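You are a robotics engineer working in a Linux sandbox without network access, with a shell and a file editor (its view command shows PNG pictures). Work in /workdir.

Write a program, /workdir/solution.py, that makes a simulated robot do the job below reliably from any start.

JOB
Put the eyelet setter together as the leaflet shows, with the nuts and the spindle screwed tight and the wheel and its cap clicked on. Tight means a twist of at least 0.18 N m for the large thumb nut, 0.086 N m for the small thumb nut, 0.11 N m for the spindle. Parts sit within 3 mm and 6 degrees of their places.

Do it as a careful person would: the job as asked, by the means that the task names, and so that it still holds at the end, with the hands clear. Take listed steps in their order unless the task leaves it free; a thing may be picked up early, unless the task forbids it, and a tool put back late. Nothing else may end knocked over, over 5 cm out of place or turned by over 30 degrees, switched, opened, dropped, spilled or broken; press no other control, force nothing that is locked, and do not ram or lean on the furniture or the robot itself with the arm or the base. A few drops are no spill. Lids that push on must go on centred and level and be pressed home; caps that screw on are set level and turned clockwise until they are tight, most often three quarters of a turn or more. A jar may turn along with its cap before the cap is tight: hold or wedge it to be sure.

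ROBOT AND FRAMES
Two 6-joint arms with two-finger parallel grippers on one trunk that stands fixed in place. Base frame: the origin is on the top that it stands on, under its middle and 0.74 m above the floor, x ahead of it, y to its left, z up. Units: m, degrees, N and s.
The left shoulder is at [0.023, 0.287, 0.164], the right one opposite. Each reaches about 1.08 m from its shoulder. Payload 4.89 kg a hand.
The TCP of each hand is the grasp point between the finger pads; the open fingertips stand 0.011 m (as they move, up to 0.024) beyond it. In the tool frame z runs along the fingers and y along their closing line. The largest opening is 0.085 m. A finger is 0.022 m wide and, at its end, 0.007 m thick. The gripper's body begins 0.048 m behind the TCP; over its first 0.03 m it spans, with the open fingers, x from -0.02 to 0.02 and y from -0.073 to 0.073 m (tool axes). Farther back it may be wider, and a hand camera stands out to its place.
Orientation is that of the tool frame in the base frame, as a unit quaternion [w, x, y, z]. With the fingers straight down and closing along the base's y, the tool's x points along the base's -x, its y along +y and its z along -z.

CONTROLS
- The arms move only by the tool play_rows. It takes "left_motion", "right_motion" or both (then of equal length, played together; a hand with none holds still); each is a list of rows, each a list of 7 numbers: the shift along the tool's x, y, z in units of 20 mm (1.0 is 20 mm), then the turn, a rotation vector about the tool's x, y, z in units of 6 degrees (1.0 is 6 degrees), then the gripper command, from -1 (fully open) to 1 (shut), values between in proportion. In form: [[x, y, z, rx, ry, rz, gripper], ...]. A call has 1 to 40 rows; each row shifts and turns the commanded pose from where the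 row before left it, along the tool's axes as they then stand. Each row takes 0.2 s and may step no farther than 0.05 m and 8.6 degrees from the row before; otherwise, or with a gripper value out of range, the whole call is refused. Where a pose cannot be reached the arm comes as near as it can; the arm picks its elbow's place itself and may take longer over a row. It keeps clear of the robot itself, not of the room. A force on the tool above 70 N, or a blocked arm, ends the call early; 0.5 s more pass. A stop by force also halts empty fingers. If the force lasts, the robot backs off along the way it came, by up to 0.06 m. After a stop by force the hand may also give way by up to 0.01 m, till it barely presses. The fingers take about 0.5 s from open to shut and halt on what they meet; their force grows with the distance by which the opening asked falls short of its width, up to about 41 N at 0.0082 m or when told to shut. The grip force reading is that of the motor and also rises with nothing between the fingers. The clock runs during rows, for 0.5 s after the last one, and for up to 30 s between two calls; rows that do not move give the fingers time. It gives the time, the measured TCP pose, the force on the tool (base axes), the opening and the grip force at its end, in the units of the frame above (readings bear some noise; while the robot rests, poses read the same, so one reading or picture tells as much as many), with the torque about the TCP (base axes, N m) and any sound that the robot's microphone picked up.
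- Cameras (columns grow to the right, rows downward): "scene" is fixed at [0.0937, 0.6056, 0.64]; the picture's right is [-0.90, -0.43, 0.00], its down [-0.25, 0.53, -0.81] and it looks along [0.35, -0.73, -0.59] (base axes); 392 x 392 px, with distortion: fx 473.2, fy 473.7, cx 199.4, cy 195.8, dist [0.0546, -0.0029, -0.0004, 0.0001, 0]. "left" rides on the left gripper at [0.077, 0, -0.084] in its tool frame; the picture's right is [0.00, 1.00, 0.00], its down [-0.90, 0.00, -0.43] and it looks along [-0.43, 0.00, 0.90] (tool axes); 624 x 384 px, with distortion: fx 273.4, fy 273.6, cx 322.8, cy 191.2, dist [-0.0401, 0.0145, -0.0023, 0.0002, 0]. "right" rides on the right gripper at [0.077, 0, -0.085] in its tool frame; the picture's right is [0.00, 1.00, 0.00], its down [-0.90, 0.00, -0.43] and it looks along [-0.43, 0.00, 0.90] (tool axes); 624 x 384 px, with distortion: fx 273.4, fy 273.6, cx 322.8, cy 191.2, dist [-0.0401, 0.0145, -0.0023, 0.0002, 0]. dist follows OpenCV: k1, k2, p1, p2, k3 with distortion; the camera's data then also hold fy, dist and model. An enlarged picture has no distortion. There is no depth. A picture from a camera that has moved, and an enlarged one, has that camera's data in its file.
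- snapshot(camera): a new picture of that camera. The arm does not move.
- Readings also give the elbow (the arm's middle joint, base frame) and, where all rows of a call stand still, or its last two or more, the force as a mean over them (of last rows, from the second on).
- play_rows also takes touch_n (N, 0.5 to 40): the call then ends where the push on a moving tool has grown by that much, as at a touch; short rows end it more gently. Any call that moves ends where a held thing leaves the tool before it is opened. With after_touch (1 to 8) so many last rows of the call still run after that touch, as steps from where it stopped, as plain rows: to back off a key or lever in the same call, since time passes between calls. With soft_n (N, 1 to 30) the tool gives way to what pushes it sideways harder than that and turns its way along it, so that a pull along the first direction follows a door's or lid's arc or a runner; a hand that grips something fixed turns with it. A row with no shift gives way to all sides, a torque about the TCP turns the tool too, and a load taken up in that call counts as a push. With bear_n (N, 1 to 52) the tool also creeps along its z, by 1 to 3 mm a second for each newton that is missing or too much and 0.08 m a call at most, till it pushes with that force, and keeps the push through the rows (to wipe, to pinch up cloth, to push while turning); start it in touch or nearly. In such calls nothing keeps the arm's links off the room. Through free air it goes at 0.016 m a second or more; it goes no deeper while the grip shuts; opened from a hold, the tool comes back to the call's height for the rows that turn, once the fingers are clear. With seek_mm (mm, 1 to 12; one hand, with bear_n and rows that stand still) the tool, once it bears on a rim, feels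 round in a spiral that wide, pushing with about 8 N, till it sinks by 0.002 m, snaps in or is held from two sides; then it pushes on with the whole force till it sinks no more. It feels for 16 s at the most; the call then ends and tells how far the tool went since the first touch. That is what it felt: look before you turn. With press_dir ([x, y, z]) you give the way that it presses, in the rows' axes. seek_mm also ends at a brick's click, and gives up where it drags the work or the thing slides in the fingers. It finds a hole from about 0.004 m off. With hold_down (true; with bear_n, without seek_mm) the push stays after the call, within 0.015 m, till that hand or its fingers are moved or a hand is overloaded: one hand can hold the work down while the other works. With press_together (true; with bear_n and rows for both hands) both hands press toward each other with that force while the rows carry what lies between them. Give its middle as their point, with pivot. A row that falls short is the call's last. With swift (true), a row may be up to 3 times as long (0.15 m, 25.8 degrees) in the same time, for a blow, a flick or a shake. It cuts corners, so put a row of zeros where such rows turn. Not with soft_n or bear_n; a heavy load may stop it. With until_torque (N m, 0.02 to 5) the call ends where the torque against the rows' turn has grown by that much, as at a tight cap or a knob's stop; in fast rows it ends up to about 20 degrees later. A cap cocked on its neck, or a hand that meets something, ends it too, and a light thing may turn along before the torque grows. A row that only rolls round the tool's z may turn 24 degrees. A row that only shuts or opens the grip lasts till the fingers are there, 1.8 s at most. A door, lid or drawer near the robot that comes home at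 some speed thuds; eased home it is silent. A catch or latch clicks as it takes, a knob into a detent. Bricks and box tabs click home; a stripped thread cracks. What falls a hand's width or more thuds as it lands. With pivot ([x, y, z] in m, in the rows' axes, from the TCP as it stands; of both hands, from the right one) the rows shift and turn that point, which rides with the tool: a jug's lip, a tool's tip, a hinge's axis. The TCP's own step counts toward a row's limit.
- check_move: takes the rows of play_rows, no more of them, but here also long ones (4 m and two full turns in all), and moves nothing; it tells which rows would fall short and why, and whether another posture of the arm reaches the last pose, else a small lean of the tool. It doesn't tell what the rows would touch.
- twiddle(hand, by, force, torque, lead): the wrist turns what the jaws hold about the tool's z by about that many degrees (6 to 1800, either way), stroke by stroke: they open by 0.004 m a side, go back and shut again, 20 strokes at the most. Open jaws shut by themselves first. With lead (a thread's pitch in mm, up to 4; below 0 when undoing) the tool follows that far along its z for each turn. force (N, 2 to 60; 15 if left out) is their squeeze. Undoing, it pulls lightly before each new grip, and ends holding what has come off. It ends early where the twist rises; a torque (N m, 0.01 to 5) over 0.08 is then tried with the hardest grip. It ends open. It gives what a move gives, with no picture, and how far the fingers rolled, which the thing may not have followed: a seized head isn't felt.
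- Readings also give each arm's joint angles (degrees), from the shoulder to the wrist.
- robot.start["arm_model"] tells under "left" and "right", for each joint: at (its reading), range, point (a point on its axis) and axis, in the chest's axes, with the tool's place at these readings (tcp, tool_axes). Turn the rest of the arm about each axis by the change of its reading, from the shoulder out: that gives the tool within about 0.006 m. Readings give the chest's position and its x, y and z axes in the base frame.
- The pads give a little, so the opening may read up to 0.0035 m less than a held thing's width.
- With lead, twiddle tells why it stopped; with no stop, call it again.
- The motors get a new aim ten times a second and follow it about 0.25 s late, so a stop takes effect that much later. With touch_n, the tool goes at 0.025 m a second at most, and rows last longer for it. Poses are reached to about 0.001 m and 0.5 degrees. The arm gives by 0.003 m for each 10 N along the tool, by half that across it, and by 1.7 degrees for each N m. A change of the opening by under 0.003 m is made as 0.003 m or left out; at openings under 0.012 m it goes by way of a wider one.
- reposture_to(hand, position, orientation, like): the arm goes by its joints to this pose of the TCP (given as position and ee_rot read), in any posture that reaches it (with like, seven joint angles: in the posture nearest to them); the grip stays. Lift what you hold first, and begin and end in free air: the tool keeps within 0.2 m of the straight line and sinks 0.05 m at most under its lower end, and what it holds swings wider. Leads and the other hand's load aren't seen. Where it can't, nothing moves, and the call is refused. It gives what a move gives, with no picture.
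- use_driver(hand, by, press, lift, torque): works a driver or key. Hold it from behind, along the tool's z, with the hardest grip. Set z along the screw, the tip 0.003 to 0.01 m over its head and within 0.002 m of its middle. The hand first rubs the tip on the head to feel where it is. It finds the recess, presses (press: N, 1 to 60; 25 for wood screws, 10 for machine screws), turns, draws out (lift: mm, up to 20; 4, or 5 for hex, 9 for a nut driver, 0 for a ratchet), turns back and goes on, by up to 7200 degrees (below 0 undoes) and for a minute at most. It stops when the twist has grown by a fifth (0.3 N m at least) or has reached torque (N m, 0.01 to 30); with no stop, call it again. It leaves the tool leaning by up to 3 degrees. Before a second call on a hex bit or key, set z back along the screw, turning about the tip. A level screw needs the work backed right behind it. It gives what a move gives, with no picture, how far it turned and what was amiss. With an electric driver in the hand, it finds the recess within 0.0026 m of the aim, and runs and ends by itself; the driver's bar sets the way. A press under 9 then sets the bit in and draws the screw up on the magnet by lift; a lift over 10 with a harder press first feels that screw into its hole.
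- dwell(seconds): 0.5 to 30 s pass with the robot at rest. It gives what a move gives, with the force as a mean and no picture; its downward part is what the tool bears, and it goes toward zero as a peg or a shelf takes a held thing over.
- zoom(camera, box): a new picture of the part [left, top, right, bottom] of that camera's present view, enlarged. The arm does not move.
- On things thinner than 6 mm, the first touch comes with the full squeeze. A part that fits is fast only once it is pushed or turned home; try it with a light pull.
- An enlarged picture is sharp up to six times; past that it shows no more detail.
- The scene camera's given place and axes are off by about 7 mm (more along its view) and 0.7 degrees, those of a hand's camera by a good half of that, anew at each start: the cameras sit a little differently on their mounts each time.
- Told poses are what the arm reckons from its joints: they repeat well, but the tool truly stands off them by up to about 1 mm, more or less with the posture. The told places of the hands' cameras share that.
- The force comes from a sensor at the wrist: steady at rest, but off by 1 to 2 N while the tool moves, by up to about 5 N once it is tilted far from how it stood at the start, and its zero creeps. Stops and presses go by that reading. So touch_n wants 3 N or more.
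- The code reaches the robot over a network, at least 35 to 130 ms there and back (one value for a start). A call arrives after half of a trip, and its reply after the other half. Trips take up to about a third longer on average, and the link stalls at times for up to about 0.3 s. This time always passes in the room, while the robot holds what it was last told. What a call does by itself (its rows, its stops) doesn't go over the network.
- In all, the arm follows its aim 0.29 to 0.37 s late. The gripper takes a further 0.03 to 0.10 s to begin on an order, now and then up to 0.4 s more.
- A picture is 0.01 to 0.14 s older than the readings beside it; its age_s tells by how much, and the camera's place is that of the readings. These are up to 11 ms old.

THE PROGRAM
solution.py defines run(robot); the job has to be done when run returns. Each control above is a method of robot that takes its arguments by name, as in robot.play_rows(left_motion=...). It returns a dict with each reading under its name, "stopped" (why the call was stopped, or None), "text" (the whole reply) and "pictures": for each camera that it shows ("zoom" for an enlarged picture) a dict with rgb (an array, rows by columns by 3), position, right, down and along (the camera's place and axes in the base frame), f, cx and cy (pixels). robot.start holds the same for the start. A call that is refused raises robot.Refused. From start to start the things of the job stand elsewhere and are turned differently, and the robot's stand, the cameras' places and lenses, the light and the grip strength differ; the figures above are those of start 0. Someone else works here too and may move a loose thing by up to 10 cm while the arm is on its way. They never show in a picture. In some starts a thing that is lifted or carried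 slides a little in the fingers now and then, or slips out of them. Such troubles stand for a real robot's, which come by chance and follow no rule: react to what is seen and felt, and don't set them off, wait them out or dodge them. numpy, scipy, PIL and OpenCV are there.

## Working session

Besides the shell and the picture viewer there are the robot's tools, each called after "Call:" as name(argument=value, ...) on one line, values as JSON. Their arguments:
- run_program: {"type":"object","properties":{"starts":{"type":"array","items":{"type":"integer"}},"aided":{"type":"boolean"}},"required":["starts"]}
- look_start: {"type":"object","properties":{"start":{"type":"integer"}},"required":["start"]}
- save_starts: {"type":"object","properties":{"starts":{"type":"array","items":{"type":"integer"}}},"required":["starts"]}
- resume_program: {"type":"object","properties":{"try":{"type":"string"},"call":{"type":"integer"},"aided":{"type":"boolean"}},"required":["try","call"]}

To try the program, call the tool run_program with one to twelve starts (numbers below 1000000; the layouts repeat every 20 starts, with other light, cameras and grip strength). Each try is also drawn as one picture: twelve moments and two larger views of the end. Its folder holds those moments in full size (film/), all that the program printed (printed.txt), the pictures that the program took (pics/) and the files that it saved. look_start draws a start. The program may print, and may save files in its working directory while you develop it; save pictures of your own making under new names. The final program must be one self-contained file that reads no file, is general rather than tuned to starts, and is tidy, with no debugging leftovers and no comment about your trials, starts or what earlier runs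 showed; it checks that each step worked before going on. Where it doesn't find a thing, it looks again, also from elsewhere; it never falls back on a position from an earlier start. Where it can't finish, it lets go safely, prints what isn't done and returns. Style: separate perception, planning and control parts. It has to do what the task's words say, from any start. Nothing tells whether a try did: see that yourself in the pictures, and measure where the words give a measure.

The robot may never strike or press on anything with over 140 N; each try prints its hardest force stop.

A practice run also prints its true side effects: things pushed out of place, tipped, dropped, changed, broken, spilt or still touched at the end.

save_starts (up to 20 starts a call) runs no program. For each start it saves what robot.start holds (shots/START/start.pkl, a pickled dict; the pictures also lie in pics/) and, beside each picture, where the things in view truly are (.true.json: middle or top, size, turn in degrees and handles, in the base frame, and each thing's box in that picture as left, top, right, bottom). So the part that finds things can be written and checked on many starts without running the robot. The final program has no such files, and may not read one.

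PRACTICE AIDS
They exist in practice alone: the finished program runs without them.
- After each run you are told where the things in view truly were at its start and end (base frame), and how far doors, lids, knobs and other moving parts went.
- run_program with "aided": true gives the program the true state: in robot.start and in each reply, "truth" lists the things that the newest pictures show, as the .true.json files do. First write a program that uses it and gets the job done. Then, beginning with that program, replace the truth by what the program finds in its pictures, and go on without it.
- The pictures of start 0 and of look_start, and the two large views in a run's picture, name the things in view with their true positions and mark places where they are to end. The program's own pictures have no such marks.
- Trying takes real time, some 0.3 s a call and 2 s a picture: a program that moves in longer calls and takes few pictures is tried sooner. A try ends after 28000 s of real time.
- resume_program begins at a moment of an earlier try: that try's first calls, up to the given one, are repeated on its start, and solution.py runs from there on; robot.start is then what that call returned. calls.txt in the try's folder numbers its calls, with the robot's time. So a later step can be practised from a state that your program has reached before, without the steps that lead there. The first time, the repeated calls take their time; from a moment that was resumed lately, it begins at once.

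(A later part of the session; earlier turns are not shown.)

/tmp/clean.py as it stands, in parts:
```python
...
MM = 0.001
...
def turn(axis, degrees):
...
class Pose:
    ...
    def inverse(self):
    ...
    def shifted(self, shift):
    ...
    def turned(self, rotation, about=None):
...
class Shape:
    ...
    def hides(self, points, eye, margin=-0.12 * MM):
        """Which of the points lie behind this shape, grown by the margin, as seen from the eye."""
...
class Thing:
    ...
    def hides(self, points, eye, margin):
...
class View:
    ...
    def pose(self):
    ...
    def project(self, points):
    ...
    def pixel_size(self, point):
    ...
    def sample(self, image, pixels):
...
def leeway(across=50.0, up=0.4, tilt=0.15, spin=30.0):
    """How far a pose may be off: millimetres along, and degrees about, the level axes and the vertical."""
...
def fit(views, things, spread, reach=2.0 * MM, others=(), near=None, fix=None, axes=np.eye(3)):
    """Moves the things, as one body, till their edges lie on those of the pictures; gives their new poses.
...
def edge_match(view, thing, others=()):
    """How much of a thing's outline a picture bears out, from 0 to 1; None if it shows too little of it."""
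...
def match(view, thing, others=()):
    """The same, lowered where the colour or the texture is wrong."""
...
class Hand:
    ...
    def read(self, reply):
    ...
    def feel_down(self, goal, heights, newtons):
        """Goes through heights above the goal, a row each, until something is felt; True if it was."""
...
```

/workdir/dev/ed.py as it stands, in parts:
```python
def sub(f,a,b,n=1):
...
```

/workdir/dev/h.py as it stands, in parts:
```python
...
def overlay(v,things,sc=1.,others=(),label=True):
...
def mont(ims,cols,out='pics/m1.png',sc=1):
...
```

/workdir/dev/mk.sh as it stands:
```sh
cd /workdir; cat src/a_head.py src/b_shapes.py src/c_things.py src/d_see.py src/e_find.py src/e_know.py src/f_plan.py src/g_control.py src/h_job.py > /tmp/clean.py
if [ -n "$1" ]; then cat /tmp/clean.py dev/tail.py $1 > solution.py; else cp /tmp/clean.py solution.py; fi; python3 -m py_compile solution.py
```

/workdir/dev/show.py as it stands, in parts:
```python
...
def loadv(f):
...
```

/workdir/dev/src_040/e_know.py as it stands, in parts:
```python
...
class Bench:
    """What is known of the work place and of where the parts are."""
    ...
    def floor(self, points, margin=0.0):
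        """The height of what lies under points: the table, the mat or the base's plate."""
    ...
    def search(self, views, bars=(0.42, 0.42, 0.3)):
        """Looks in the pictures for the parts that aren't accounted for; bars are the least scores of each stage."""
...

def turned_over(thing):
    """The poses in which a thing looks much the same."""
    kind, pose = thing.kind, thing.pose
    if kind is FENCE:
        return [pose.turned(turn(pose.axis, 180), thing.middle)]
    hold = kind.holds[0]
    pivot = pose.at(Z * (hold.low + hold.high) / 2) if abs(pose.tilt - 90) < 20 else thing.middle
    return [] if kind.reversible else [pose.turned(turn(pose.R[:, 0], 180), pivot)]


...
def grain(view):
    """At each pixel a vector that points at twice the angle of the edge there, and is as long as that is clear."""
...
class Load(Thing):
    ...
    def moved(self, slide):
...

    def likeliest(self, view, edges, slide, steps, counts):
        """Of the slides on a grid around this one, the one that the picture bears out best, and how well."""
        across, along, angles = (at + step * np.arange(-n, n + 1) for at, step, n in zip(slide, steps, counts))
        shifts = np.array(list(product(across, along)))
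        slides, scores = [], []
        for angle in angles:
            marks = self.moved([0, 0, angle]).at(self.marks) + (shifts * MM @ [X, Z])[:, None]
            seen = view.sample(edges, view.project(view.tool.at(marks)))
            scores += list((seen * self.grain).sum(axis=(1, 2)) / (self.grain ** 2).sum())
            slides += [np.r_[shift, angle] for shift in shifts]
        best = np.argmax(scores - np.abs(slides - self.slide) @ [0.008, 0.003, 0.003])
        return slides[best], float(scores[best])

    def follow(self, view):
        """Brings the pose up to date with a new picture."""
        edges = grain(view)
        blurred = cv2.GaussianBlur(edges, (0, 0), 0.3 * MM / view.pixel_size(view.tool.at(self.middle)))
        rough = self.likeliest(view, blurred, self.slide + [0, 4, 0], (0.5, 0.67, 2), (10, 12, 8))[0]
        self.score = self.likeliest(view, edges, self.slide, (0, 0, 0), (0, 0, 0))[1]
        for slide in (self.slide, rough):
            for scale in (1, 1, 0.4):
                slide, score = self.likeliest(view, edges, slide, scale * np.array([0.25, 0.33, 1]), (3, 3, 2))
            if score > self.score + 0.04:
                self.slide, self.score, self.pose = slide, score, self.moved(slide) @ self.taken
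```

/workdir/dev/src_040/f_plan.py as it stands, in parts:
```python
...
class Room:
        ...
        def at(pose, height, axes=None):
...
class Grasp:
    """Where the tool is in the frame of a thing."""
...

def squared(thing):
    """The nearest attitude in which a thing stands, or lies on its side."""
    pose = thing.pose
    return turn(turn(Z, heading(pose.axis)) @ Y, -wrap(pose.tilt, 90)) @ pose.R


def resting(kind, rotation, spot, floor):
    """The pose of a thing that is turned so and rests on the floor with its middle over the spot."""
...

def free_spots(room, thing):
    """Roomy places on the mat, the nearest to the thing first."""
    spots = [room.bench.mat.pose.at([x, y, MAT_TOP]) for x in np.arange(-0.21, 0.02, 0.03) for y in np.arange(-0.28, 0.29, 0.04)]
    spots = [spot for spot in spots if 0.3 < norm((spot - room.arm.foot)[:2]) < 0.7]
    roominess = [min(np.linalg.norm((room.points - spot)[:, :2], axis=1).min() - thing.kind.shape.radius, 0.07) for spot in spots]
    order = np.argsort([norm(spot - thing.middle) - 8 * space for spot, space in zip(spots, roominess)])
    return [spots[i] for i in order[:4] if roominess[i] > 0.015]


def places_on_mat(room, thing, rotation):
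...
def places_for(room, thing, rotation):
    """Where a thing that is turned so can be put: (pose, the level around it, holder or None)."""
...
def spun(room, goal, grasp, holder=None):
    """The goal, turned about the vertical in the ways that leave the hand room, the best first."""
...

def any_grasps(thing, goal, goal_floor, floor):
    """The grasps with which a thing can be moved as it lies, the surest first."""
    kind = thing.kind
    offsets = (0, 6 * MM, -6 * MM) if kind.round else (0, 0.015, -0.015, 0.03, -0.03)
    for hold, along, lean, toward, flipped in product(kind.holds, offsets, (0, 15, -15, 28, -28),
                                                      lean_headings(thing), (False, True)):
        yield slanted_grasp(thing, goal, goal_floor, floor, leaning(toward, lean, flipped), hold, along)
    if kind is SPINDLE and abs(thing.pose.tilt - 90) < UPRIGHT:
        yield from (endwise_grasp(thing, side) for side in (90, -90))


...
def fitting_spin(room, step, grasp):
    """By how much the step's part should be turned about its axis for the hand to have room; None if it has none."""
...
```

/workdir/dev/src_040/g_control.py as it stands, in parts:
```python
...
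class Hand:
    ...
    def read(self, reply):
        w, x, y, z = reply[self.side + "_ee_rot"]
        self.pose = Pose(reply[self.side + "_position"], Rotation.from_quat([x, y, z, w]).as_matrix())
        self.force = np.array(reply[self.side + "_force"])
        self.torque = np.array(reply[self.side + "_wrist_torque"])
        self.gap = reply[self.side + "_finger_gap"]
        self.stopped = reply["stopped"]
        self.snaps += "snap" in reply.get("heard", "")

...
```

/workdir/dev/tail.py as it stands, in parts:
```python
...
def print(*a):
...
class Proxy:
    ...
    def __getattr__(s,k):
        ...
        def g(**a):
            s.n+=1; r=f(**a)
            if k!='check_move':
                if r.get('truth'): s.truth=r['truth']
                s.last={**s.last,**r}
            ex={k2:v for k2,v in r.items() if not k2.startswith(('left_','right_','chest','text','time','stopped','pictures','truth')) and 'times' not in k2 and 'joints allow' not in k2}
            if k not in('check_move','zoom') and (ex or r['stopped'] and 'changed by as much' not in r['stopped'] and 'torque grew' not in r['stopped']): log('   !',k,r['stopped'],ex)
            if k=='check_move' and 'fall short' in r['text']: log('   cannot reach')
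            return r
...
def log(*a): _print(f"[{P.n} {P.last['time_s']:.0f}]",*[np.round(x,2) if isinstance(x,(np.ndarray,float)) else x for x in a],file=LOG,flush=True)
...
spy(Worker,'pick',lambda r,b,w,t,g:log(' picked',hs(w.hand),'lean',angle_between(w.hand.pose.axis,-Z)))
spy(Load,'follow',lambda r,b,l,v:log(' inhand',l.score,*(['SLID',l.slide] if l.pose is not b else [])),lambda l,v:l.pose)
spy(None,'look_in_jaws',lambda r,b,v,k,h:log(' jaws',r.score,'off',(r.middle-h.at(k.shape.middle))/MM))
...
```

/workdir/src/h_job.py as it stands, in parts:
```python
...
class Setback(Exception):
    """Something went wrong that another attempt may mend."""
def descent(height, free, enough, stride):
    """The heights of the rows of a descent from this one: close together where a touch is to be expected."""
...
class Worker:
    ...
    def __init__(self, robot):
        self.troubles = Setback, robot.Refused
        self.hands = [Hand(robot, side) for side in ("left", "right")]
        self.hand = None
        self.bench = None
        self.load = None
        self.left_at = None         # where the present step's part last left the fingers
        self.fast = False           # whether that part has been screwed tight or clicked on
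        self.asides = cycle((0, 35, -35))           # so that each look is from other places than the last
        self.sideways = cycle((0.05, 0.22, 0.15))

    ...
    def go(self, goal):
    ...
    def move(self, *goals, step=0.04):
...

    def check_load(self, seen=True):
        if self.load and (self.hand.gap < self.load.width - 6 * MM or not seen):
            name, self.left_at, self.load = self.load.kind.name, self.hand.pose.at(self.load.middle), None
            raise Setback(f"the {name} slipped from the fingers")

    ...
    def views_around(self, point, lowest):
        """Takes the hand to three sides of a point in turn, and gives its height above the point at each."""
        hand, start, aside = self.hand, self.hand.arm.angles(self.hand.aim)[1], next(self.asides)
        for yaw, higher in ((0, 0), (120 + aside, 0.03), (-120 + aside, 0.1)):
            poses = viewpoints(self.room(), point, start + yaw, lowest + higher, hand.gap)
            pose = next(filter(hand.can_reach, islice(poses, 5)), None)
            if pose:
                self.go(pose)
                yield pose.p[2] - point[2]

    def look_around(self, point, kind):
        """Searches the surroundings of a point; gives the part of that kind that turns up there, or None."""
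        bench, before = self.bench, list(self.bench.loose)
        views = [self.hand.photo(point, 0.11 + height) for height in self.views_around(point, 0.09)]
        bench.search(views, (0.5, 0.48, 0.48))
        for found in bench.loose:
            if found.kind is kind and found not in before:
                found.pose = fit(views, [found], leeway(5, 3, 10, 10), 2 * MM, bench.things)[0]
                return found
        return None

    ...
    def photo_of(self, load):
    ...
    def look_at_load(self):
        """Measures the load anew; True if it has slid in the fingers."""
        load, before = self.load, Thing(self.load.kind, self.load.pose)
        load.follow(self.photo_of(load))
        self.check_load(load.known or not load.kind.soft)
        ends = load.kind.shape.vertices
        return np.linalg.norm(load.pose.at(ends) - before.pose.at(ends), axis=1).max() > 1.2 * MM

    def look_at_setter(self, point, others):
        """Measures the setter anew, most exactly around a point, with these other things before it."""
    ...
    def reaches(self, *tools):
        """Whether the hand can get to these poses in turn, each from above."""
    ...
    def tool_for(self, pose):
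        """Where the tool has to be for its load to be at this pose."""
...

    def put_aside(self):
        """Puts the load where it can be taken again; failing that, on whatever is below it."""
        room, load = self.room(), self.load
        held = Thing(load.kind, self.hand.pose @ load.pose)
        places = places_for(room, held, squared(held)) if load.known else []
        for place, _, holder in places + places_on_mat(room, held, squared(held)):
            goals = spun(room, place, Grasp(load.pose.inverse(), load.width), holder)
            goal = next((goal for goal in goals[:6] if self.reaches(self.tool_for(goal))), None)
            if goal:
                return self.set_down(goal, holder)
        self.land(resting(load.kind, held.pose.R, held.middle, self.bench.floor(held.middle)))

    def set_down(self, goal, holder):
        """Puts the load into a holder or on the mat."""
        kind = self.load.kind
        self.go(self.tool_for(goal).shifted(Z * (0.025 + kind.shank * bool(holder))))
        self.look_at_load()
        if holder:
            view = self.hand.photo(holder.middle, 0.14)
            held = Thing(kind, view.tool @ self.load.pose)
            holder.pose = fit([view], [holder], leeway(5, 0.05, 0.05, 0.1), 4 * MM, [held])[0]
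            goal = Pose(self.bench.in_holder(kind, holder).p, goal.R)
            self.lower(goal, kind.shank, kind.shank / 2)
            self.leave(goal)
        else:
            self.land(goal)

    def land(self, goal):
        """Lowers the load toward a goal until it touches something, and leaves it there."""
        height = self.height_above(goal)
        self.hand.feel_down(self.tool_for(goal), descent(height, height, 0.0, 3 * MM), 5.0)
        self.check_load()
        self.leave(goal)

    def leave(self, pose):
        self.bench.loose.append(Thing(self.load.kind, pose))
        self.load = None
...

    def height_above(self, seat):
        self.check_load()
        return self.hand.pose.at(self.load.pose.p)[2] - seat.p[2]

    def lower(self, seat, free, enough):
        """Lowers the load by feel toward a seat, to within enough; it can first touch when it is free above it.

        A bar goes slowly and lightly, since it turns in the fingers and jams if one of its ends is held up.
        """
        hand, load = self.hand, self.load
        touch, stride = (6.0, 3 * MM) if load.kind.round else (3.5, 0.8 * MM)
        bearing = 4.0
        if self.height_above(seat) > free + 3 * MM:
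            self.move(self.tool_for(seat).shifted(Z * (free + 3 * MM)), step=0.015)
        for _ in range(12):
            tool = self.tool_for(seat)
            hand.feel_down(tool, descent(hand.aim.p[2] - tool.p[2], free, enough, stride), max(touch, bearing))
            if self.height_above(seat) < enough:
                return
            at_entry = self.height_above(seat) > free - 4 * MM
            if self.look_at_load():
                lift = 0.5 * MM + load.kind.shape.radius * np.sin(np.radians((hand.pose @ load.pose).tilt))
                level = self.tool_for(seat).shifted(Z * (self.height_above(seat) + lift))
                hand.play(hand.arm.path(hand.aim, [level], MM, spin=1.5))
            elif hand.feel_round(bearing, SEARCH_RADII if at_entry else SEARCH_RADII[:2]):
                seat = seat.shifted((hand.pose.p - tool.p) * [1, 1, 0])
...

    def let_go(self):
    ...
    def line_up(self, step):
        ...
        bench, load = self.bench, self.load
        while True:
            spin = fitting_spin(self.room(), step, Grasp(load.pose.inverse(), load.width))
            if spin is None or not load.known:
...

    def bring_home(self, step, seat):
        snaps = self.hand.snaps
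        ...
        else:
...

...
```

```bash
cd /workdir && sed -i "s/ex={k2:v for k2,v in r.items() if not k2.startswith(('left_',/ex={k2:v for k2,v in r.items() if not k2.startswith(('head ','left_',/" dev/tail.py; sed -n '/CHECKPOINT 6/,/CHECKPOINT 7/p' runs/040_start66/log.txt | cut -c1-150; sed -n '/CHECKPOINT 6/,/CHECKPOINT 8/p' runs/040_start69/log.txt | cut -c1-150
```

```text
[268 413] CHECKPOINT 6 buffer
[272 417]  close buffer 0.72 [284.6  41.2   8.9] t0.1 y0 moved [ 0.11  0.05 -0.  ]
[277 423]   feel False l [-95.  -70.   26.6] aim[-0.2  0.3 -0.3] roll12 F[-1.4 -1.1  0.2] T[ 0.16 -0.22  0.02] gap41.6/0.0
[279 424]  jaws 0.64 off [-0.28  1.01  0.01]
[280 425]  picked l [-95.  -70.3  46.5] aim[-0.1  0.5 -0.1] roll12 F[-1.6 -0.6 -1. ] T[ 0.09 -0.25 -0.01] gap20.4/3.5 lean 0.16
[283 429]  setter 0.62 moved [-0.15  0.36] 0.11
[285 430]  inhand 0.63
[287 436]   feel True l [-11.8  47.8 121.6] aim[0.  0.2 0. ] roll6 F[-1.  -0.8 -0.5] T[ 0.11 -0.17  0.01] gap21.6/14.0
[288 436]  inhand 0.36 SLID [ 1.45 -2.38 -2.4 ]
[290 440]   feel True l [-10.3  47.1 114.1] aim[0.6 0.3 0. ] roll6 F[-0.6 -0.7 -0.1] T[ 0.1  -0.11  0.02] gap21.6/12.6
[291 440]  inhand 0.45 SLID [ 3.5  -4.98  7.4 ]
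[293 445]   feel True l [-12.7  48.  115.5] aim[ 2.5 -0.5  0. ] roll6 F[-5.1  1.  -0.9] T[ 0.09 -0.05  0.01] gap21.6/13.8
[294 445]  inhand 0.37 SLID [ 3.05 -4.25 11.2 ]
[296 448]   feel True l [-14.   48.  115.3] aim[ 2.3 -0.1  0. ] roll7 F[-4.9 -1.4 -0.2] T[ 0.02 -0.05  0.02] gap21.6/13.2
[297 448]  inhand 0.4 SLID [ 3.05 -4.25 12.2 ]
[303 456]   round True calls 6 l [-13.9  47.6 114.2] aim[ 1.7 -0.5 -0.5] roll7 F[-6.7  2.5  1.1] T[ 0.08 -0.04  0.01] gap21.6/12.9
[304 459]   feel True l [-14.1  47.4 101.5] aim[-0.1  0.3  0. ] roll7 F[-0.5 -0.5  0.5] T[ 0.05 -0.09  0.04] gap21.6/12.7
[305 459]  inhand 0.46 SLID [ 3.8  -4.91 14.2 ]
[307 462]   feel True l [-14.6  47.7 101.6] aim[ 0.8 -0.1  0. ] roll7 F[-0.9 -0.4 -0.6] T[ 0.09 -0.14  0.05] gap21.6/12.9
[308 462]  inhand 0.4
[325 482]   nudge l [-14.6  47.7 101.8] aim[ 0.8 -0.1 -0.2] roll7 F[-3.7 -1.8  1. ] T[ 0.19 -0.09  0.06] gap21.6/13.0
[325 482]   round False calls 17 l [-14.6  47.7 101.8] aim[ 0.8 -0.1 -0.2] roll7 F[-3.7 -1.8  1. ] T[ 0.19 -0.09  0.06] gap21.6/13.0
[326 484]   feel True l [-14.6  47.7 101.8] aim[ 0.8 -0.1  0. ] roll7 F[-0.6 -0.9  0.6] T[ 0.13 -0.09  0.03] gap21.6/13.2
[327 484]  inhand 0.44 SLID [ 4.15 -5.24 15.6 ]
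[344 505]   nudge l [-14.5  47.4 101.8] aim[0.7 0.2 0. ] roll7 F[-0.9 -0.9 -0.2] T[ 0.18 -0.14  0.06] gap21.6/13.5
[344 505]   round False calls 17 l [-14.5  47.4 101.8] aim[0.7 0.2 0. ] roll7 F[-0.9 -0.9 -0.2] T[ 0.18 -0.14  0.06] gap21.6/13.5
[345 507]   feel True l [-15.1  47.7 101.9] aim[ 1.4 -0.1  0. ] roll7 F[-0.5 -0.7  0.4] T[ 0.06 -0.14  0.03] gap21.6/13.0
[346 507]  inhand 0.41
[363 527]   nudge l [-14.8  47.5 101.9] aim[1.1 0.1 0. ] roll8 F[-1.   0.   0.1] T[ 0.06 -0.15  0.02] gap21.6/13.1
[363 527]   round False calls 17 l [-14.8  47.5 101.9] aim[1.1 0.1 0. ] roll8 F[-1.   0.   0.1] T[ 0.06 -0.15  0.02] gap21.6/13.1
[363 527] SETBACK the buffer doesn't go into its place
[363 527] PRINT Another attempt, since the buffer doesn't go into its place.
[365 533]   feel True l [-14.3  47.3 119.9] aim[-0.2  0.2  0. ] roll8 F[-0.7  0.2 -0.4] T[ 0.02 -0.04  0.02] gap21.6/12.5
[367 536] SETBACK the hand can't fit the buffer as it holds it
[367 536] PRINT Another attempt, since the hand can't fit the buffer as it holds it.
[371 542] SETBACK the buffer lies out of reach
[371 542] PRINT Another attempt, since the buffer lies out of reach.
[379 550]  close buffer 0.71 [487.1 395.7   8.9] t0.1 y0 moved [-1.17  0.29 -0.  ]
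[384 556]   feel False l [108.7 284.   26.5] aim[-0.2  0.  -0.2] roll-0 F[-1.2 -0.3 -0.3] T[ 0.04 -0.19  0.02] gap42.0/0.0
[386 558]  jaws 0.65 off [0.56 0.97 0.01]
[387 559]  picked l [108.6 283.9  46.4] aim[-0.   0.1 -0.1] roll0 F[-1.6 -0.2 -0.8] T[ 0.03 -0.24 -0.01] gap20.0/3.4 lean 0.11
[390 563]  setter 0.55 moved [ 0.51 -0.55] -0.27
[392 564]  inhand 0.5
[394 571]   feel True l [-11.3  47.6 113.6] aim[-0.6  0.4  0. ] roll6 F[-0.7 -1.  -0.8] T[ 0.14 -0.12  0.01] gap21.6/13.4
[395 571]  inhand 0.34 SLID [ 3.35 -5.82  1.6 ]
[397 574]   feel True l [-10.5  47.5 113.4] aim[ 1.5 -0.3  0. ] roll6 F[-3.4 -1.9 -2. ] T[ 0.08 -0.11  0.01] gap21.6/13.8
[398 574]  inhand 0.31
[398 574] SETBACK the buffer slipped from the fingers
[398 574] PRINT Another attempt, since the buffer slipped from the fingers.
[404 580]  setter 0.47 moved [-0.08  0.02] -0.01
[408 585]  setter 0.59 moved [0.16 0.02] 0.01
[412 590]  setter 0.53 moved [-0.22 -0.  ] 0.0
[412 590]  examine (array([ 0.4,  0.1, 11. ]), 0.55)
[416 598]   feel False l [-10.8  48.3 113.4] aim[-0.9 -0.2  0. ] roll36 F[-1.3 -0.7 -0.7] T[ 0.11 -0.22  0.02] gap42.0/0.0
[418 600]  jaws 0.63 off [-0.37  0.89 -0.01]
[419 601]   feel True l [-10.7  48.2 113.6] aim[-0.4  0.   0. ] roll36 F[-1.4 -1.6 -0.1] T[ 0.2  -0.27  0.  ] gap21.6/10.0
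[420 601]  inhand 0.89
[437 622]   nudge l [-10.4  48.1 113.5] aim[-0.7  0.1  0.1] roll36 F[-1.4 -2.  -0.4] T[ 0.13 -0.28  0.02] gap21.6/9.7
[437 622]   round False calls 17 l [-10.4  48.1 113.5] aim[-0.7  0.1  0.1] roll36 F[-1.4 -2.  -0.4] T[ 0.13 -0.28  0.02] gap21.6/9.7
[438 623]   feel True l [-10.3  48.1 113.2] aim[-0.8  0.1  0. ] roll36 F[-1.3 -1.2 -0.7] T[ 0.16 -0.23  0.03] gap21.6/10.3
[439 623]  inhand 0.77
[456 644]   nudge l [-10.   47.6 113. ] aim[-1.1  0.6  0.2] roll36 F[-1.7 -0.6 -0.5] T[ 0.13 -0.27  0.02] gap21.6/10.6
[456 644]   round False calls 17 l [-10.   47.6 113. ] aim[-1.1  0.6  0.2] roll36 F[-1.7 -0.6 -0.5] T[ 0.13 -0.27  0.02] gap21.6/10.6
[457 645]   feel True l [ -9.8  47.6 111. ] aim[-1.3  0.6  0. ] roll36 F[-1.4 -0.5 -0.1] T[ 0.05 -0.24  0.02] gap21.6/12.0
[458 645]  inhand 0.52 SLID [ 0.05 -2.38  0.4 ]
[460 648]   feel True l [-10.3  47.3 110.4] aim[-0.9  0.9  0. ] roll36 F[-1.1 -0.2 -0.8] T[ 0.02 -0.2   0.01] gap21.6/12.1
[461 648]  inhand 0.5 SLID [ 0.25 -3.1   0.4 ]
[478 669]   nudge l [-10.2  48.1 110.6] aim[-1.   0.1 -0.2] roll36 F[-0.8 -0.1 -0.2] T[ 0.01 -0.14  0.01] gap21.6/11.4
[478 669]   round False calls 17 l [-10.2  48.1 110.6] aim[-1.   0.1 -0.2] roll36 F[-0.8 -0.1 -0.2] T[ 0.01 -0.14  0.01] gap21.6/11.4
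[478 669] SETBACK the buffer doesn't go into its place
[478 669] PRINT Another attempt, since the buffer doesn't go into its place.
[482 673]  setter 0.55 moved [0.31 0.07] 0.23
[484 674]  inhand 0.27 SLID [ 0.25 -3.76  0.4 ]
[484 674] SETBACK the buffer slipped from the fingers
[484 674] PRINT Another attempt, since the buffer slipped from the fingers.
[490 680]  setter 0.42 moved [-0.08 -0.02] -0.01
[490 680]  examine (array([0.9, 0.1, 0. ]), 0.6)
[490 680] CHECKPOINT 7 buffer
[548 680] CHECKPOINT 6 buffer
[554 689]  close buffer 0.79 [ 259.8 -170.8    8.9] t0.1 y0 moved [ 0.39  0.24 -0.  ]
[559 695]   feel False r [ -68.6 -129.4   26.8] aim[-0.2 -0.4 -0.6] roll3 F[-0.2  0.1  0.3] T[-0.04 -0.05  0.  ] gap42.0/0.1
[561 697]  jaws 0.61 off [-0.1   0.09 -0.  ]
[562 698]  picked r [ -68.6 -129.7   47.1] aim[-0.2 -0.  -0.7] roll3 F[ 0.1  0.1 -0.3] T[-0.04 -0.01 -0.03] gap19.6/4.4 lean 0.11
[565 702]  setter 0.64 moved [0.65 1.07] 0.08
[567 703]  inhand 0.75
[569 709]   feel True r [-11.6  48.4 122.2] aim[-0.2 -0.2  0. ] roll1 F[ 0.1  0.1 -0.2] T[-0.04  0.01  0.  ] gap22.1/11.5
[570 709]  inhand 0.27 SLID [ 1.45 -2.38  1.6 ]
[570 709] SETBACK the buffer slipped from the fingers
[570 709] PRINT Another attempt, since the buffer slipped from the fingers.
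[576 714]  setter 0.57 moved [ 0.03 -0.45] -0.0
[576 714]  examine (array([0.3, 0.5, 0. ]), 0.63)
[576 714] CHECKPOINT 7 buffer
[582 723]  close buffer 0.72 [446.6 146.8   8.9] t0.0 y0 moved [-1.4   0.04 -0.01]
[587 729]   feel False l [117.2 188.2  26.4] aim[-1.2 -0.1  0. ] roll49 F[-0.3 -0.1  1.1] T[ 0.05 -0.08  0.03] gap41.5/0.1
[588 730]    ! play_rows stopped in row 1 (left hand): the held thing left the tool; the commanded pose is now the measured one {}
[589 730]  jaws 0.65 off [-0.84 -0.47  0.01]
[590 732]  picked l [117.  188.1  46.4] aim[0.1 0.  0.1] roll49 F[ 0.7 -0.1 -0.4] T[0.03 0.05 0.02] gap20.4/3.7 lean 0.16
[593 736]  setter 0.66 moved [-0.   -0.21] -0.02
[595 737]  inhand 0.62
[597 744]   feel True l [-10.5 -49.1 120.5] aim[-0.7  0.3  0. ] roll4 F[0.4 0.1 1. ] T[0.02 0.03 0.  ] gap22.1/9.7
[598 744]  inhand 0.3 SLID [ 2.05 -3.44 10.4 ]
[598 744] SETBACK the buffer slipped from the fingers
[598 744] PRINT Another attempt, since the buffer slipped from the fingers.
[604 749]  setter 0.59 moved [-0.43 -0.08] -0.04
[604 749]  examine (array([ 0.2, -0.6,  0. ]), 0.66)
[604 749] CHECKPOINT 8 top punch
```

```bash
cd /workdir && export OMP_NUM_THREADS=1 && ls runs/040_start66/v0[23]* | sed 's/.*v0//;s/.pkl//' | tr '\n' ' '; python3 dev/show.py 040_start66 280r 286 288 291 308 398
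```

```text
208 214 221 225 227 236 242 249 253 255 259 268 272 279 283 285 288 291 294 297 305 308 327 346 379 386 390 392 395 398 Traceback (most recent call last):
  File "/workdir/dev/show.py", line 14, in <module>
    raw=n.endswith('r'); v,b,l=loadv(glob.glob(f'runs/{sys.argv[1]}*/v{int(n.rstrip("r")):04d}.pkl')[0])
                                     ~~~~~~~~~~~~~~~~~~~~~~~~~~~~~~~~~~~~~~~~~~~~~~~~~~~~~~~~~~~~~~~^^^
IndexError: list index out of range
```

```bash
cd /workdir && export OMP_NUM_THREADS=1 && python3 dev/show.py 040_start66 279 285 288 291 308 395
```

```text
(no output)
```

View /workdir/pics/m1.png

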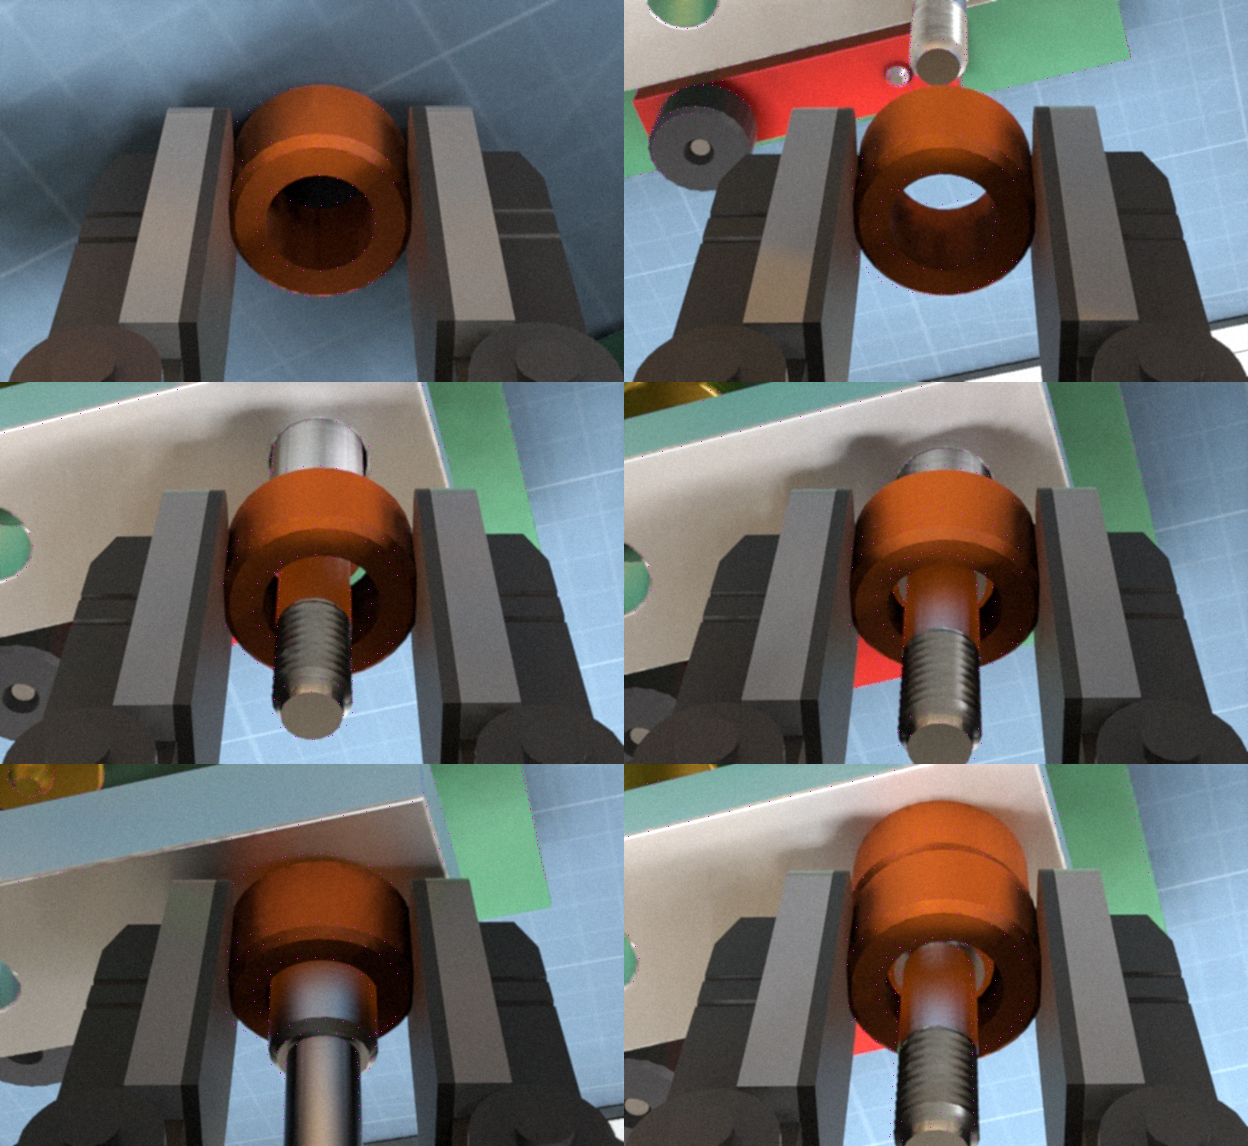

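```bash
cd /workdir && export OMP_NUM_THREADS=1 && sed -n '/CHECKPOINT 11/,+12p' runs/040_start69/log.txt | cut -c1-150; python3 - <<'E'
exec(open('/workdir/dev/ed.py').read())
# --- perception of the load
sub('know','''    def likeliest(self, view, edges, slide, steps, counts):
        """Of the slides on a grid around this one, the one that the picture bears out best, and how well."""
''','''    def likeliest(self, view, edges, shown, slide, steps, counts):
        """Of the slides on a grid around this one, the one that the shown marks bear out best, and how well."""
''')
sub('know','''            marks = self.moved([0, 0, angle]).at(self.marks) + (shifts * MM @ [X, Z])[:, None]
            seen = view.sample(edges, view.project(view.tool.at(marks)))
            scores += list((seen * self.grain).sum(axis=(1, 2)) / (self.grain ** 2).sum())
''','''            marks = self.moved([0, 0, angle]).at(self.marks[shown]) + (shifts * MM @ [X, Z])[:, None]
            seen = view.sample(edges, view.project(view.tool.at(marks)))
            scores += list((seen * self.grain[shown]).sum(axis=(1, 2)) / (self.grain[shown] ** 2).sum())
''')
s=open('src/e_know.py').read(); i=s.index('    def follow(self, view):')
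s=s[:i]+'''    def follow(self, view, others):
        """Brings the pose up to date with a new picture, in which the others may hide some of the marks."""
        marks = (view.tool @ self.moved(self.slide)).at(self.marks)
        shown = ~np.any([other.hides(marks, view.pose.p, 0.8 * MM) for other in others], axis=0)
        if shown.sum() < 100:
            self.score = 0.0
            return
        edges = grain(view)
        blurred = cv2.GaussianBlur(edges, (0, 0), 0.3 * MM / view.pixel_size(marks.mean(axis=0)))
        rough = self.likeliest(view, blurred, shown, self.slide + [0, 4, 0], (0.5, 0.67, 2), (10, 12, 8))[0]
        self.score = self.likeliest(view, edges, shown, self.slide, (0, 0, 0), (0, 0, 0))[1]
        for slide in (self.slide, rough):
            for scale in (1, 1, 0.4):
                slide, score = self.likeliest(view, edges, shown, slide, scale * np.array([0.25, 0.33, 1]), (3, 3, 2))
            if score > max(self.score + 0.04, 0.38):
                self.slide, self.score, self.pose = slide, score, self.moved(slide) @ self.taken
'''
open('src/e_know.py','w').write(s)
sub('job','''        load.follow(self.photo_of(load))
        self.check_load(load.known or not load.kind.soft)
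''','''        load.follow(self.photo_of(load), [*self.bench.setter, *self.bench.holders])
        self.check_load()
''')
sub('job','''    def check_load(self, seen=True):
        if self.load and (self.hand.gap < self.load.width - 6 * MM or not seen):
''','''    def check_load(self):
        if self.load and (self.hand.gap < self.load.width - 6 * MM or self.hand.grip < 0.8):
''')
sub('control','''        self.stopped = reply["stopped"]''','''        self.grip = reply[self.side + "_grip_force"]
        self.stopped = reply["stopped"]''')
sub('job','''            if self.look_at_load():
                lift''','''            if (at_entry or not load.kind.soft) and self.look_at_load():
                lift''')
# --- line_up
s=open('src/h_job.py').read()
i=s.index('        while True:\n            spin = fitting_spin'); j=s.index('    def bring_home')
s=s[:i]+'''        for _ in range(4):
            spin = fitting_spin(self.room(), step, Grasp(load.pose.inverse(), load.width))
            if spin is None:
                break
            seat = bench.seat(step).turned(turn(Z, spin))
            hover = Z * (bench.top + 0.022 - seat.p[2])
            tool = self.tool_for(seat).shifted(hover)
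            self.go(tool.shifted(tool.R @ [-0.045, 0.06 * (step.kind.shape.radius > 0.05), 0]))
            self.look_at_setter(seat.p + Z * step.way, [Thing(step.kind, self.hand.pose @ load.pose)])
            seat = bench.seat(step).turned(turn(Z, spin))
            self.move(self.tool_for(seat).shifted(hover))
            if not self.look_at_load() and load.known:
                return seat
        self.put_aside()
        raise Setback(f"the hand can't fit the {step.kind.name} as it holds it")

'''+s[j:]
i=s.index('    def put_aside(self):'); j=s.index('    def set_down')
s=s[:i]+'''    def put_aside(self):
        """Puts the load where it can be taken again; failing that, on whatever is below it."""
        room, load = self.room(), self.load
        held = Thing(load.kind, self.hand.pose @ load.pose)
        for goals, holder in asides(room, held, Grasp(load.pose.inverse(), load.width), load.known):
            goal = next((goal for goal in goals[:6] if self.reaches(self.tool_for(goal))), None)
            if goal:
                return self.set_down(goal, holder)
        self.land(resting(load.kind, held.pose.R, held.middle, self.bench.floor(held.middle)))
        self.left_at, self.load = held.middle, None
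        self.let_go()

'''+s[j:]
i=s.index('            self.lower(goal, kind.shank, kind.shank / 2)'); j=s.index('    def height_above')
s=s[:i]+'''            self.lower(goal, kind.shank, kind.shank / 2)
        else:
            self.land(goal)
        self.load = None
        self.bench.loose.append(Thing(kind, goal))
        self.let_go()

    def land(self, goal):
        """Lowers the load toward a goal until it touches something."""
        height = self.height_above(goal)
        self.hand.feel_down(self.tool_for(goal), descent(height, height, 0.0, 3 * MM), 5.0)
        self.check_load()

'''+s[j:]
open('src/h_job.py','w').write(s)
sub('plan','''def any_grasps(''','''def asides(room, thing, grasp, exactly):
    """Ways to put a held thing down: (goal poses, holder or None). A holder only takes it if it is held exactly so."""
    places = places_for(room, thing, squared(thing)) if exactly else []
    for goal, _, holder in places + places_on_mat(room, thing, squared(thing)):
        yield spun(room, goal, grasp, holder), holder
    for goal, _, _ in places_on_mat(room, thing, thing.pose.R):
        yield spun(room, goal.shifted(Z * 5 * MM), grasp), None


def any_grasps(''')
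sub('job','self.asides = cycle((0, 35, -35))  ','self.bearings = cycle((0, 35, -35))')
sub('job','next(self.asides)','next(self.bearings)')
# --- resting helpers move to perception
s=open('src/f_plan.py').read(); i=s.index('def squared(thing)'); j=s.index('def free_spots'); blk=s[i:j]
open('src/f_plan.py','w').write(s[:i]+s[j:])
sub('know','def turned_over(thing):',blk+'''def look_from_around(views, thing, floor, others):
    """A thing's exact pose, from several pictures: flat on the floor, unless they show clearly that it isn't."""
    flat = Thing(thing.kind, resting(thing.kind, squared(thing), thing.middle, floor))
    fits = [Thing(thing.kind, fit(views, [start], spread, 2 * MM, others)[0])
            for start, spread in ((flat, leeway(5, 0.3, 0.3, 10)), (thing, leeway(5, 3, 10, 10)))]
    flat_score, free_score = (np.mean([edge_match(view, found, others) or 0.0 for view in views]) for found in fits)
    return fits[int(free_score * thing.kind.crisp ** 0.5 > 1.1 * flat_score)].pose


def turned_over(thing):''')
sub('job','''                found.pose = fit(views, [found], leeway(5, 3, 10, 10), 2 * MM, bench.things)[0]
''','''                others = [thing for thing in bench.things if thing is not found]
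                found.pose = look_from_around(views, found, bench.floor(found.middle), others)
''')
s=open('dev/tail.py').read()
s=s.replace("lambda r,b,l,v:log(' inhand'","lambda r,b,l,v,o:log(' inhand'").replace("lambda l,v:l.pose","lambda l,v,o:l.pose")
open('dev/tail.py','w').write(s)
E
cat > /tmp/t.py <<'E'
exec(open('/workdir/dev/show.py').read())
for run in sys.argv[1:]:
    Ls=open(f'runs/{run}/log.txt').read().splitlines()
    fs=sorted(int(f[-8:-4]) for f in glob.glob(f'runs/{run}/v*.pkl'))
    for l in Ls:
        if ' around ' in l:
            n=int(l[1:].split()[0]); trio=[k for k in fs if k<=n][-3:]
            L=[loadv(f'runs/{run}/v{k:04d}.pkl') for k in trio]; b=L[-1][1]; views=[x[0] for x in L]; before=list(b.loose)
            b.search(views,(.5,.48,.48))
            for t in b.loose:
                if t not in before:
                    o=[x for x in b.things if x is not t]
                    flat=Thing(t.kind,resting(t.kind,squared(t),t.middle,b.floor(t.middle)))
                    F=[Thing(t.kind,fit(views,[s],sp,2*MM,o)[0]) for s,sp in((flat,leeway(5,.3,.3,10)),(t,leeway(5,3,10,10)))]
                    print(run[-2:],n,t.kind.name[-7:],round(t.score,2),*[f'| {np.round(f.middle/MM,1)} t{f.pose.tilt:.0f} {np.mean([edge_match(v,f,o) or 0 for v in views]):.2f}' for f in F],flush=True)
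            if len(before)==len(b.loose): print(run[-2:],n,'none')
E
(python3 /tmp/t.py 040_start69 040_start65 040_start68 > /tmp/a.txt & python3 /tmp/t.py 040_start67 037_start62 038_start50 > /tmp/b.txt; wait); cat /tmp/a.txt /tmp/b.txt
```

```text
[721 945] CHECKPOINT 11 large thumb nut
[727 957]  close large thumb nut 0.65 [94.7 60.7 -0.1] t0.1 y0 moved [-1.42  0.03 -0.  ]
[732 963]   feel False l [-234.6  101.3   18.1] aim[-0.5  0.1 -0.6] roll-27 F[ 0.2 -0.1  1.1] T[0.05 0.02 0.04] gap37.2/0.0
[734 964]  jaws 0.75 off [ 0.5  -0.49 -0.01]
[735 965]    ! play_rows stopped in row 2 (left hand): the held thing left the tool; the commanded pose is now the measured one {}
[735 965] SETBACK the large thumb nut slipped from the fingers
[735 965] PRINT Another attempt, since the large thumb nut slipped from the fingers.
[749 978] search: missing [] holders 3 new [('nut', 0.71, 0)]
[749 978]  around ('[95.  60.8  0.1] t2.0 y-0', 0.71)
[753 982]  close large thumb nut 0.6 [94.9 60.6  0.1] t1.9 y-4 moved [-0.11 -0.18  0.  ]
[759 992]   feel False l [-231.3  101.1   18. ] aim[-0.   0.   0.1] roll50 F[-0.2 -1.   0.4] T[ 0.15 -0.05  0.  ] gap42.0/0.1
[761 993]  jaws 0.7 off [-0.68 -0.55 -0.  ]
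[762 995]  picked l [-231.5  101.2   37.8] aim[ 0.1 -0.1  0.3] roll50 F[-0.5 -1.   0.1] T[ 0.18 -0.1  -0.02] gap27.1/40.7 lean 14.94
69 221  spring 0.83 | [ 397.3 -335.1   27.5] t0 0.82 | [ 397.3 -335.    26.9] t0 0.83
69 278  spring 0.6 | [299.2 243.9  19.2] t90 0.39 | [299.3 243.9  19.2] t91 0.40
69 294 none
69 344  spring 0.53 | [295.  241.9  19. ] t90 0.34 | [296.  241.7  17.4] t82 0.37
69 377  spring 0.72 | [294.6 157.5  28. ] t0 0.72 | [294.5 157.4  29.1] t2 0.66
69 401  spring 0.59 | [281.3  89.2  18.9] t90 0.28 | [280.8  89.7  16.9] t84 0.38
69 419  spring 0.5 | [279.2  89.6  19.2] t90 0.36 | [279.4  89.3  16.6] t86 0.35
69 450  spring 0.58 | [235.2 118.6  28.7] t0 0.45 | [235.4 118.6  28.6] t3 0.49
69 472  spring 0.57 | [238.  120.1  28.1] t0 0.44 | [238.2 120.   26.4] t2 0.49
69 749 umb nut 0.71 | [94.7 60.9  7.1] t0 0.66 | [94.7 61.   7.2] t1 0.67
65 529 spindle 0.7 | [ 278.5 -268.6   22. ] t90 0.69 | [ 278.5 -268.6   22. ] t90 0.70
68 536 spindle 0.71 | [ 296.3 -319.6   22. ] t90 0.68 | [ 296.4 -319.6   22.1] t90 0.69
67 218  spring 0.68 | [465.2  24.2  28.6] t0 0.60 | [465.2  24.2  28.7] t1 0.63
67 261  spring 0.62 | [223.6 318.2  28.5] t0 0.52 | [223.6 318.3  28.1] t0 0.52
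67 386 buffer 0.78 | [280.7 133.2  15.1] t0 0.51 | [280.7 133.2  15.1] t1 0.51
67 636 spindle 0.74 | [ 449.3 -232.2   21.9] t90 0.71 | [ 449.3 -232.1   21.9] t90 0.70
67 661 spindle 0.67 | [ 418.3 -187.6   21.6] t90 0.64 | [ 418.3 -187.6   21.5] t90 0.63
62 184  spring 0.7 | [231.3 130.2  18.9] t90 0.32 | [231.9 130.3  17.7] t86 0.38
62 200  spring 0.59 | [232.7 128.9  19.4] t90 0.39 | [232.6 129.   19.4] t89 0.39
62 232  spring 0.71 | [335.6 113.7  41.2] t90 0.40 | [335.7 114.3  43.3] t84 0.44
62 250  spring 0.64 | [259.7 132.4  18.7] t90 0.34 | [259.6 132.4  18.3] t89 0.35
62 268  spring 0.7 | [260.  134.1  19.3] t90 0.49 | [260.  134.1  20. ] t89 0.50
50 108 h fence 0.88 | [260.4 167.1  16. ] t0 0.79 | [260.4 167.2  16. ] t1 0.80
50 170 none
50 218 none
```

```bash
cd /workdir && export OMP_NUM_THREADS=1 && sed -i 's/free_score \* thing.kind.crisp \*\* 0.5 > /free_score * thing.kind.crisp > /' src/e_know.py && cat > /tmp/t.py <<'E'
exec(open('/workdir/dev/show.py').read())
ims=[]
for run,trio in (('037_start62',(224,228,232)),('040_start69',(286,290,294))):
    L=[loadv(f'runs/{run}/v{k:04d}.pkl') for k in trio]; b=L[-1][1]; views=[x[0] for x in L]; before=list(b.loose)
    _a=Bench.adopt; C=[]
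    def adopt(s,c,w,l,se): C[:]=c; return _a(s,c,w,l,se)
    Bench.adopt=adopt; b.search(views,(.5,.48,.48)); Bench.adopt=_a
    C=sorted(C,key=lambda t:-t.score)[:3]
    for t in C: print(run,np.round(t.middle/MM),round(t.pose.tilt),round(t.score,2),[match(v,t,[x for x in b.things if x is not t]) for v in views])
    ims+=[overlay(v,C[:2]) for v in views]
mont([ims[i] for i in (0,3,1,4,2,5)],2)
E
python3 /tmp/t.py
```

```text
037_start62 [336. 114.  41.] 84 0.71 [None, np.float64(0.0), np.float64(1.4137354971630949)]
037_start62 [256. 134.  18.] 91 0.66 [np.float64(0.31740717558239), np.float64(0.5061928824764081), np.float64(0.6809331381156101)]
037_start62 [258. 134.  29.] 0 0.34 [0.21496717986561323, 0.19066293082508037, 0.45887498193324294]
040_start69 [295. 242.  18.] 88 0.45 [np.float64(0.38286480305157916), np.float64(0.2557652694850142), np.float64(0.5411988504105316)]
040_start69 [299. 244.  19.] 88 0.4 [np.float64(0.38391471108638137), np.float64(0.20726441669591975), np.float64(0.4330168099266685)]
040_start69 [300. 248.  34.] 37 0.35 [0.281642645193264, 0.11913747702751948, 0.49385891916939156]
```

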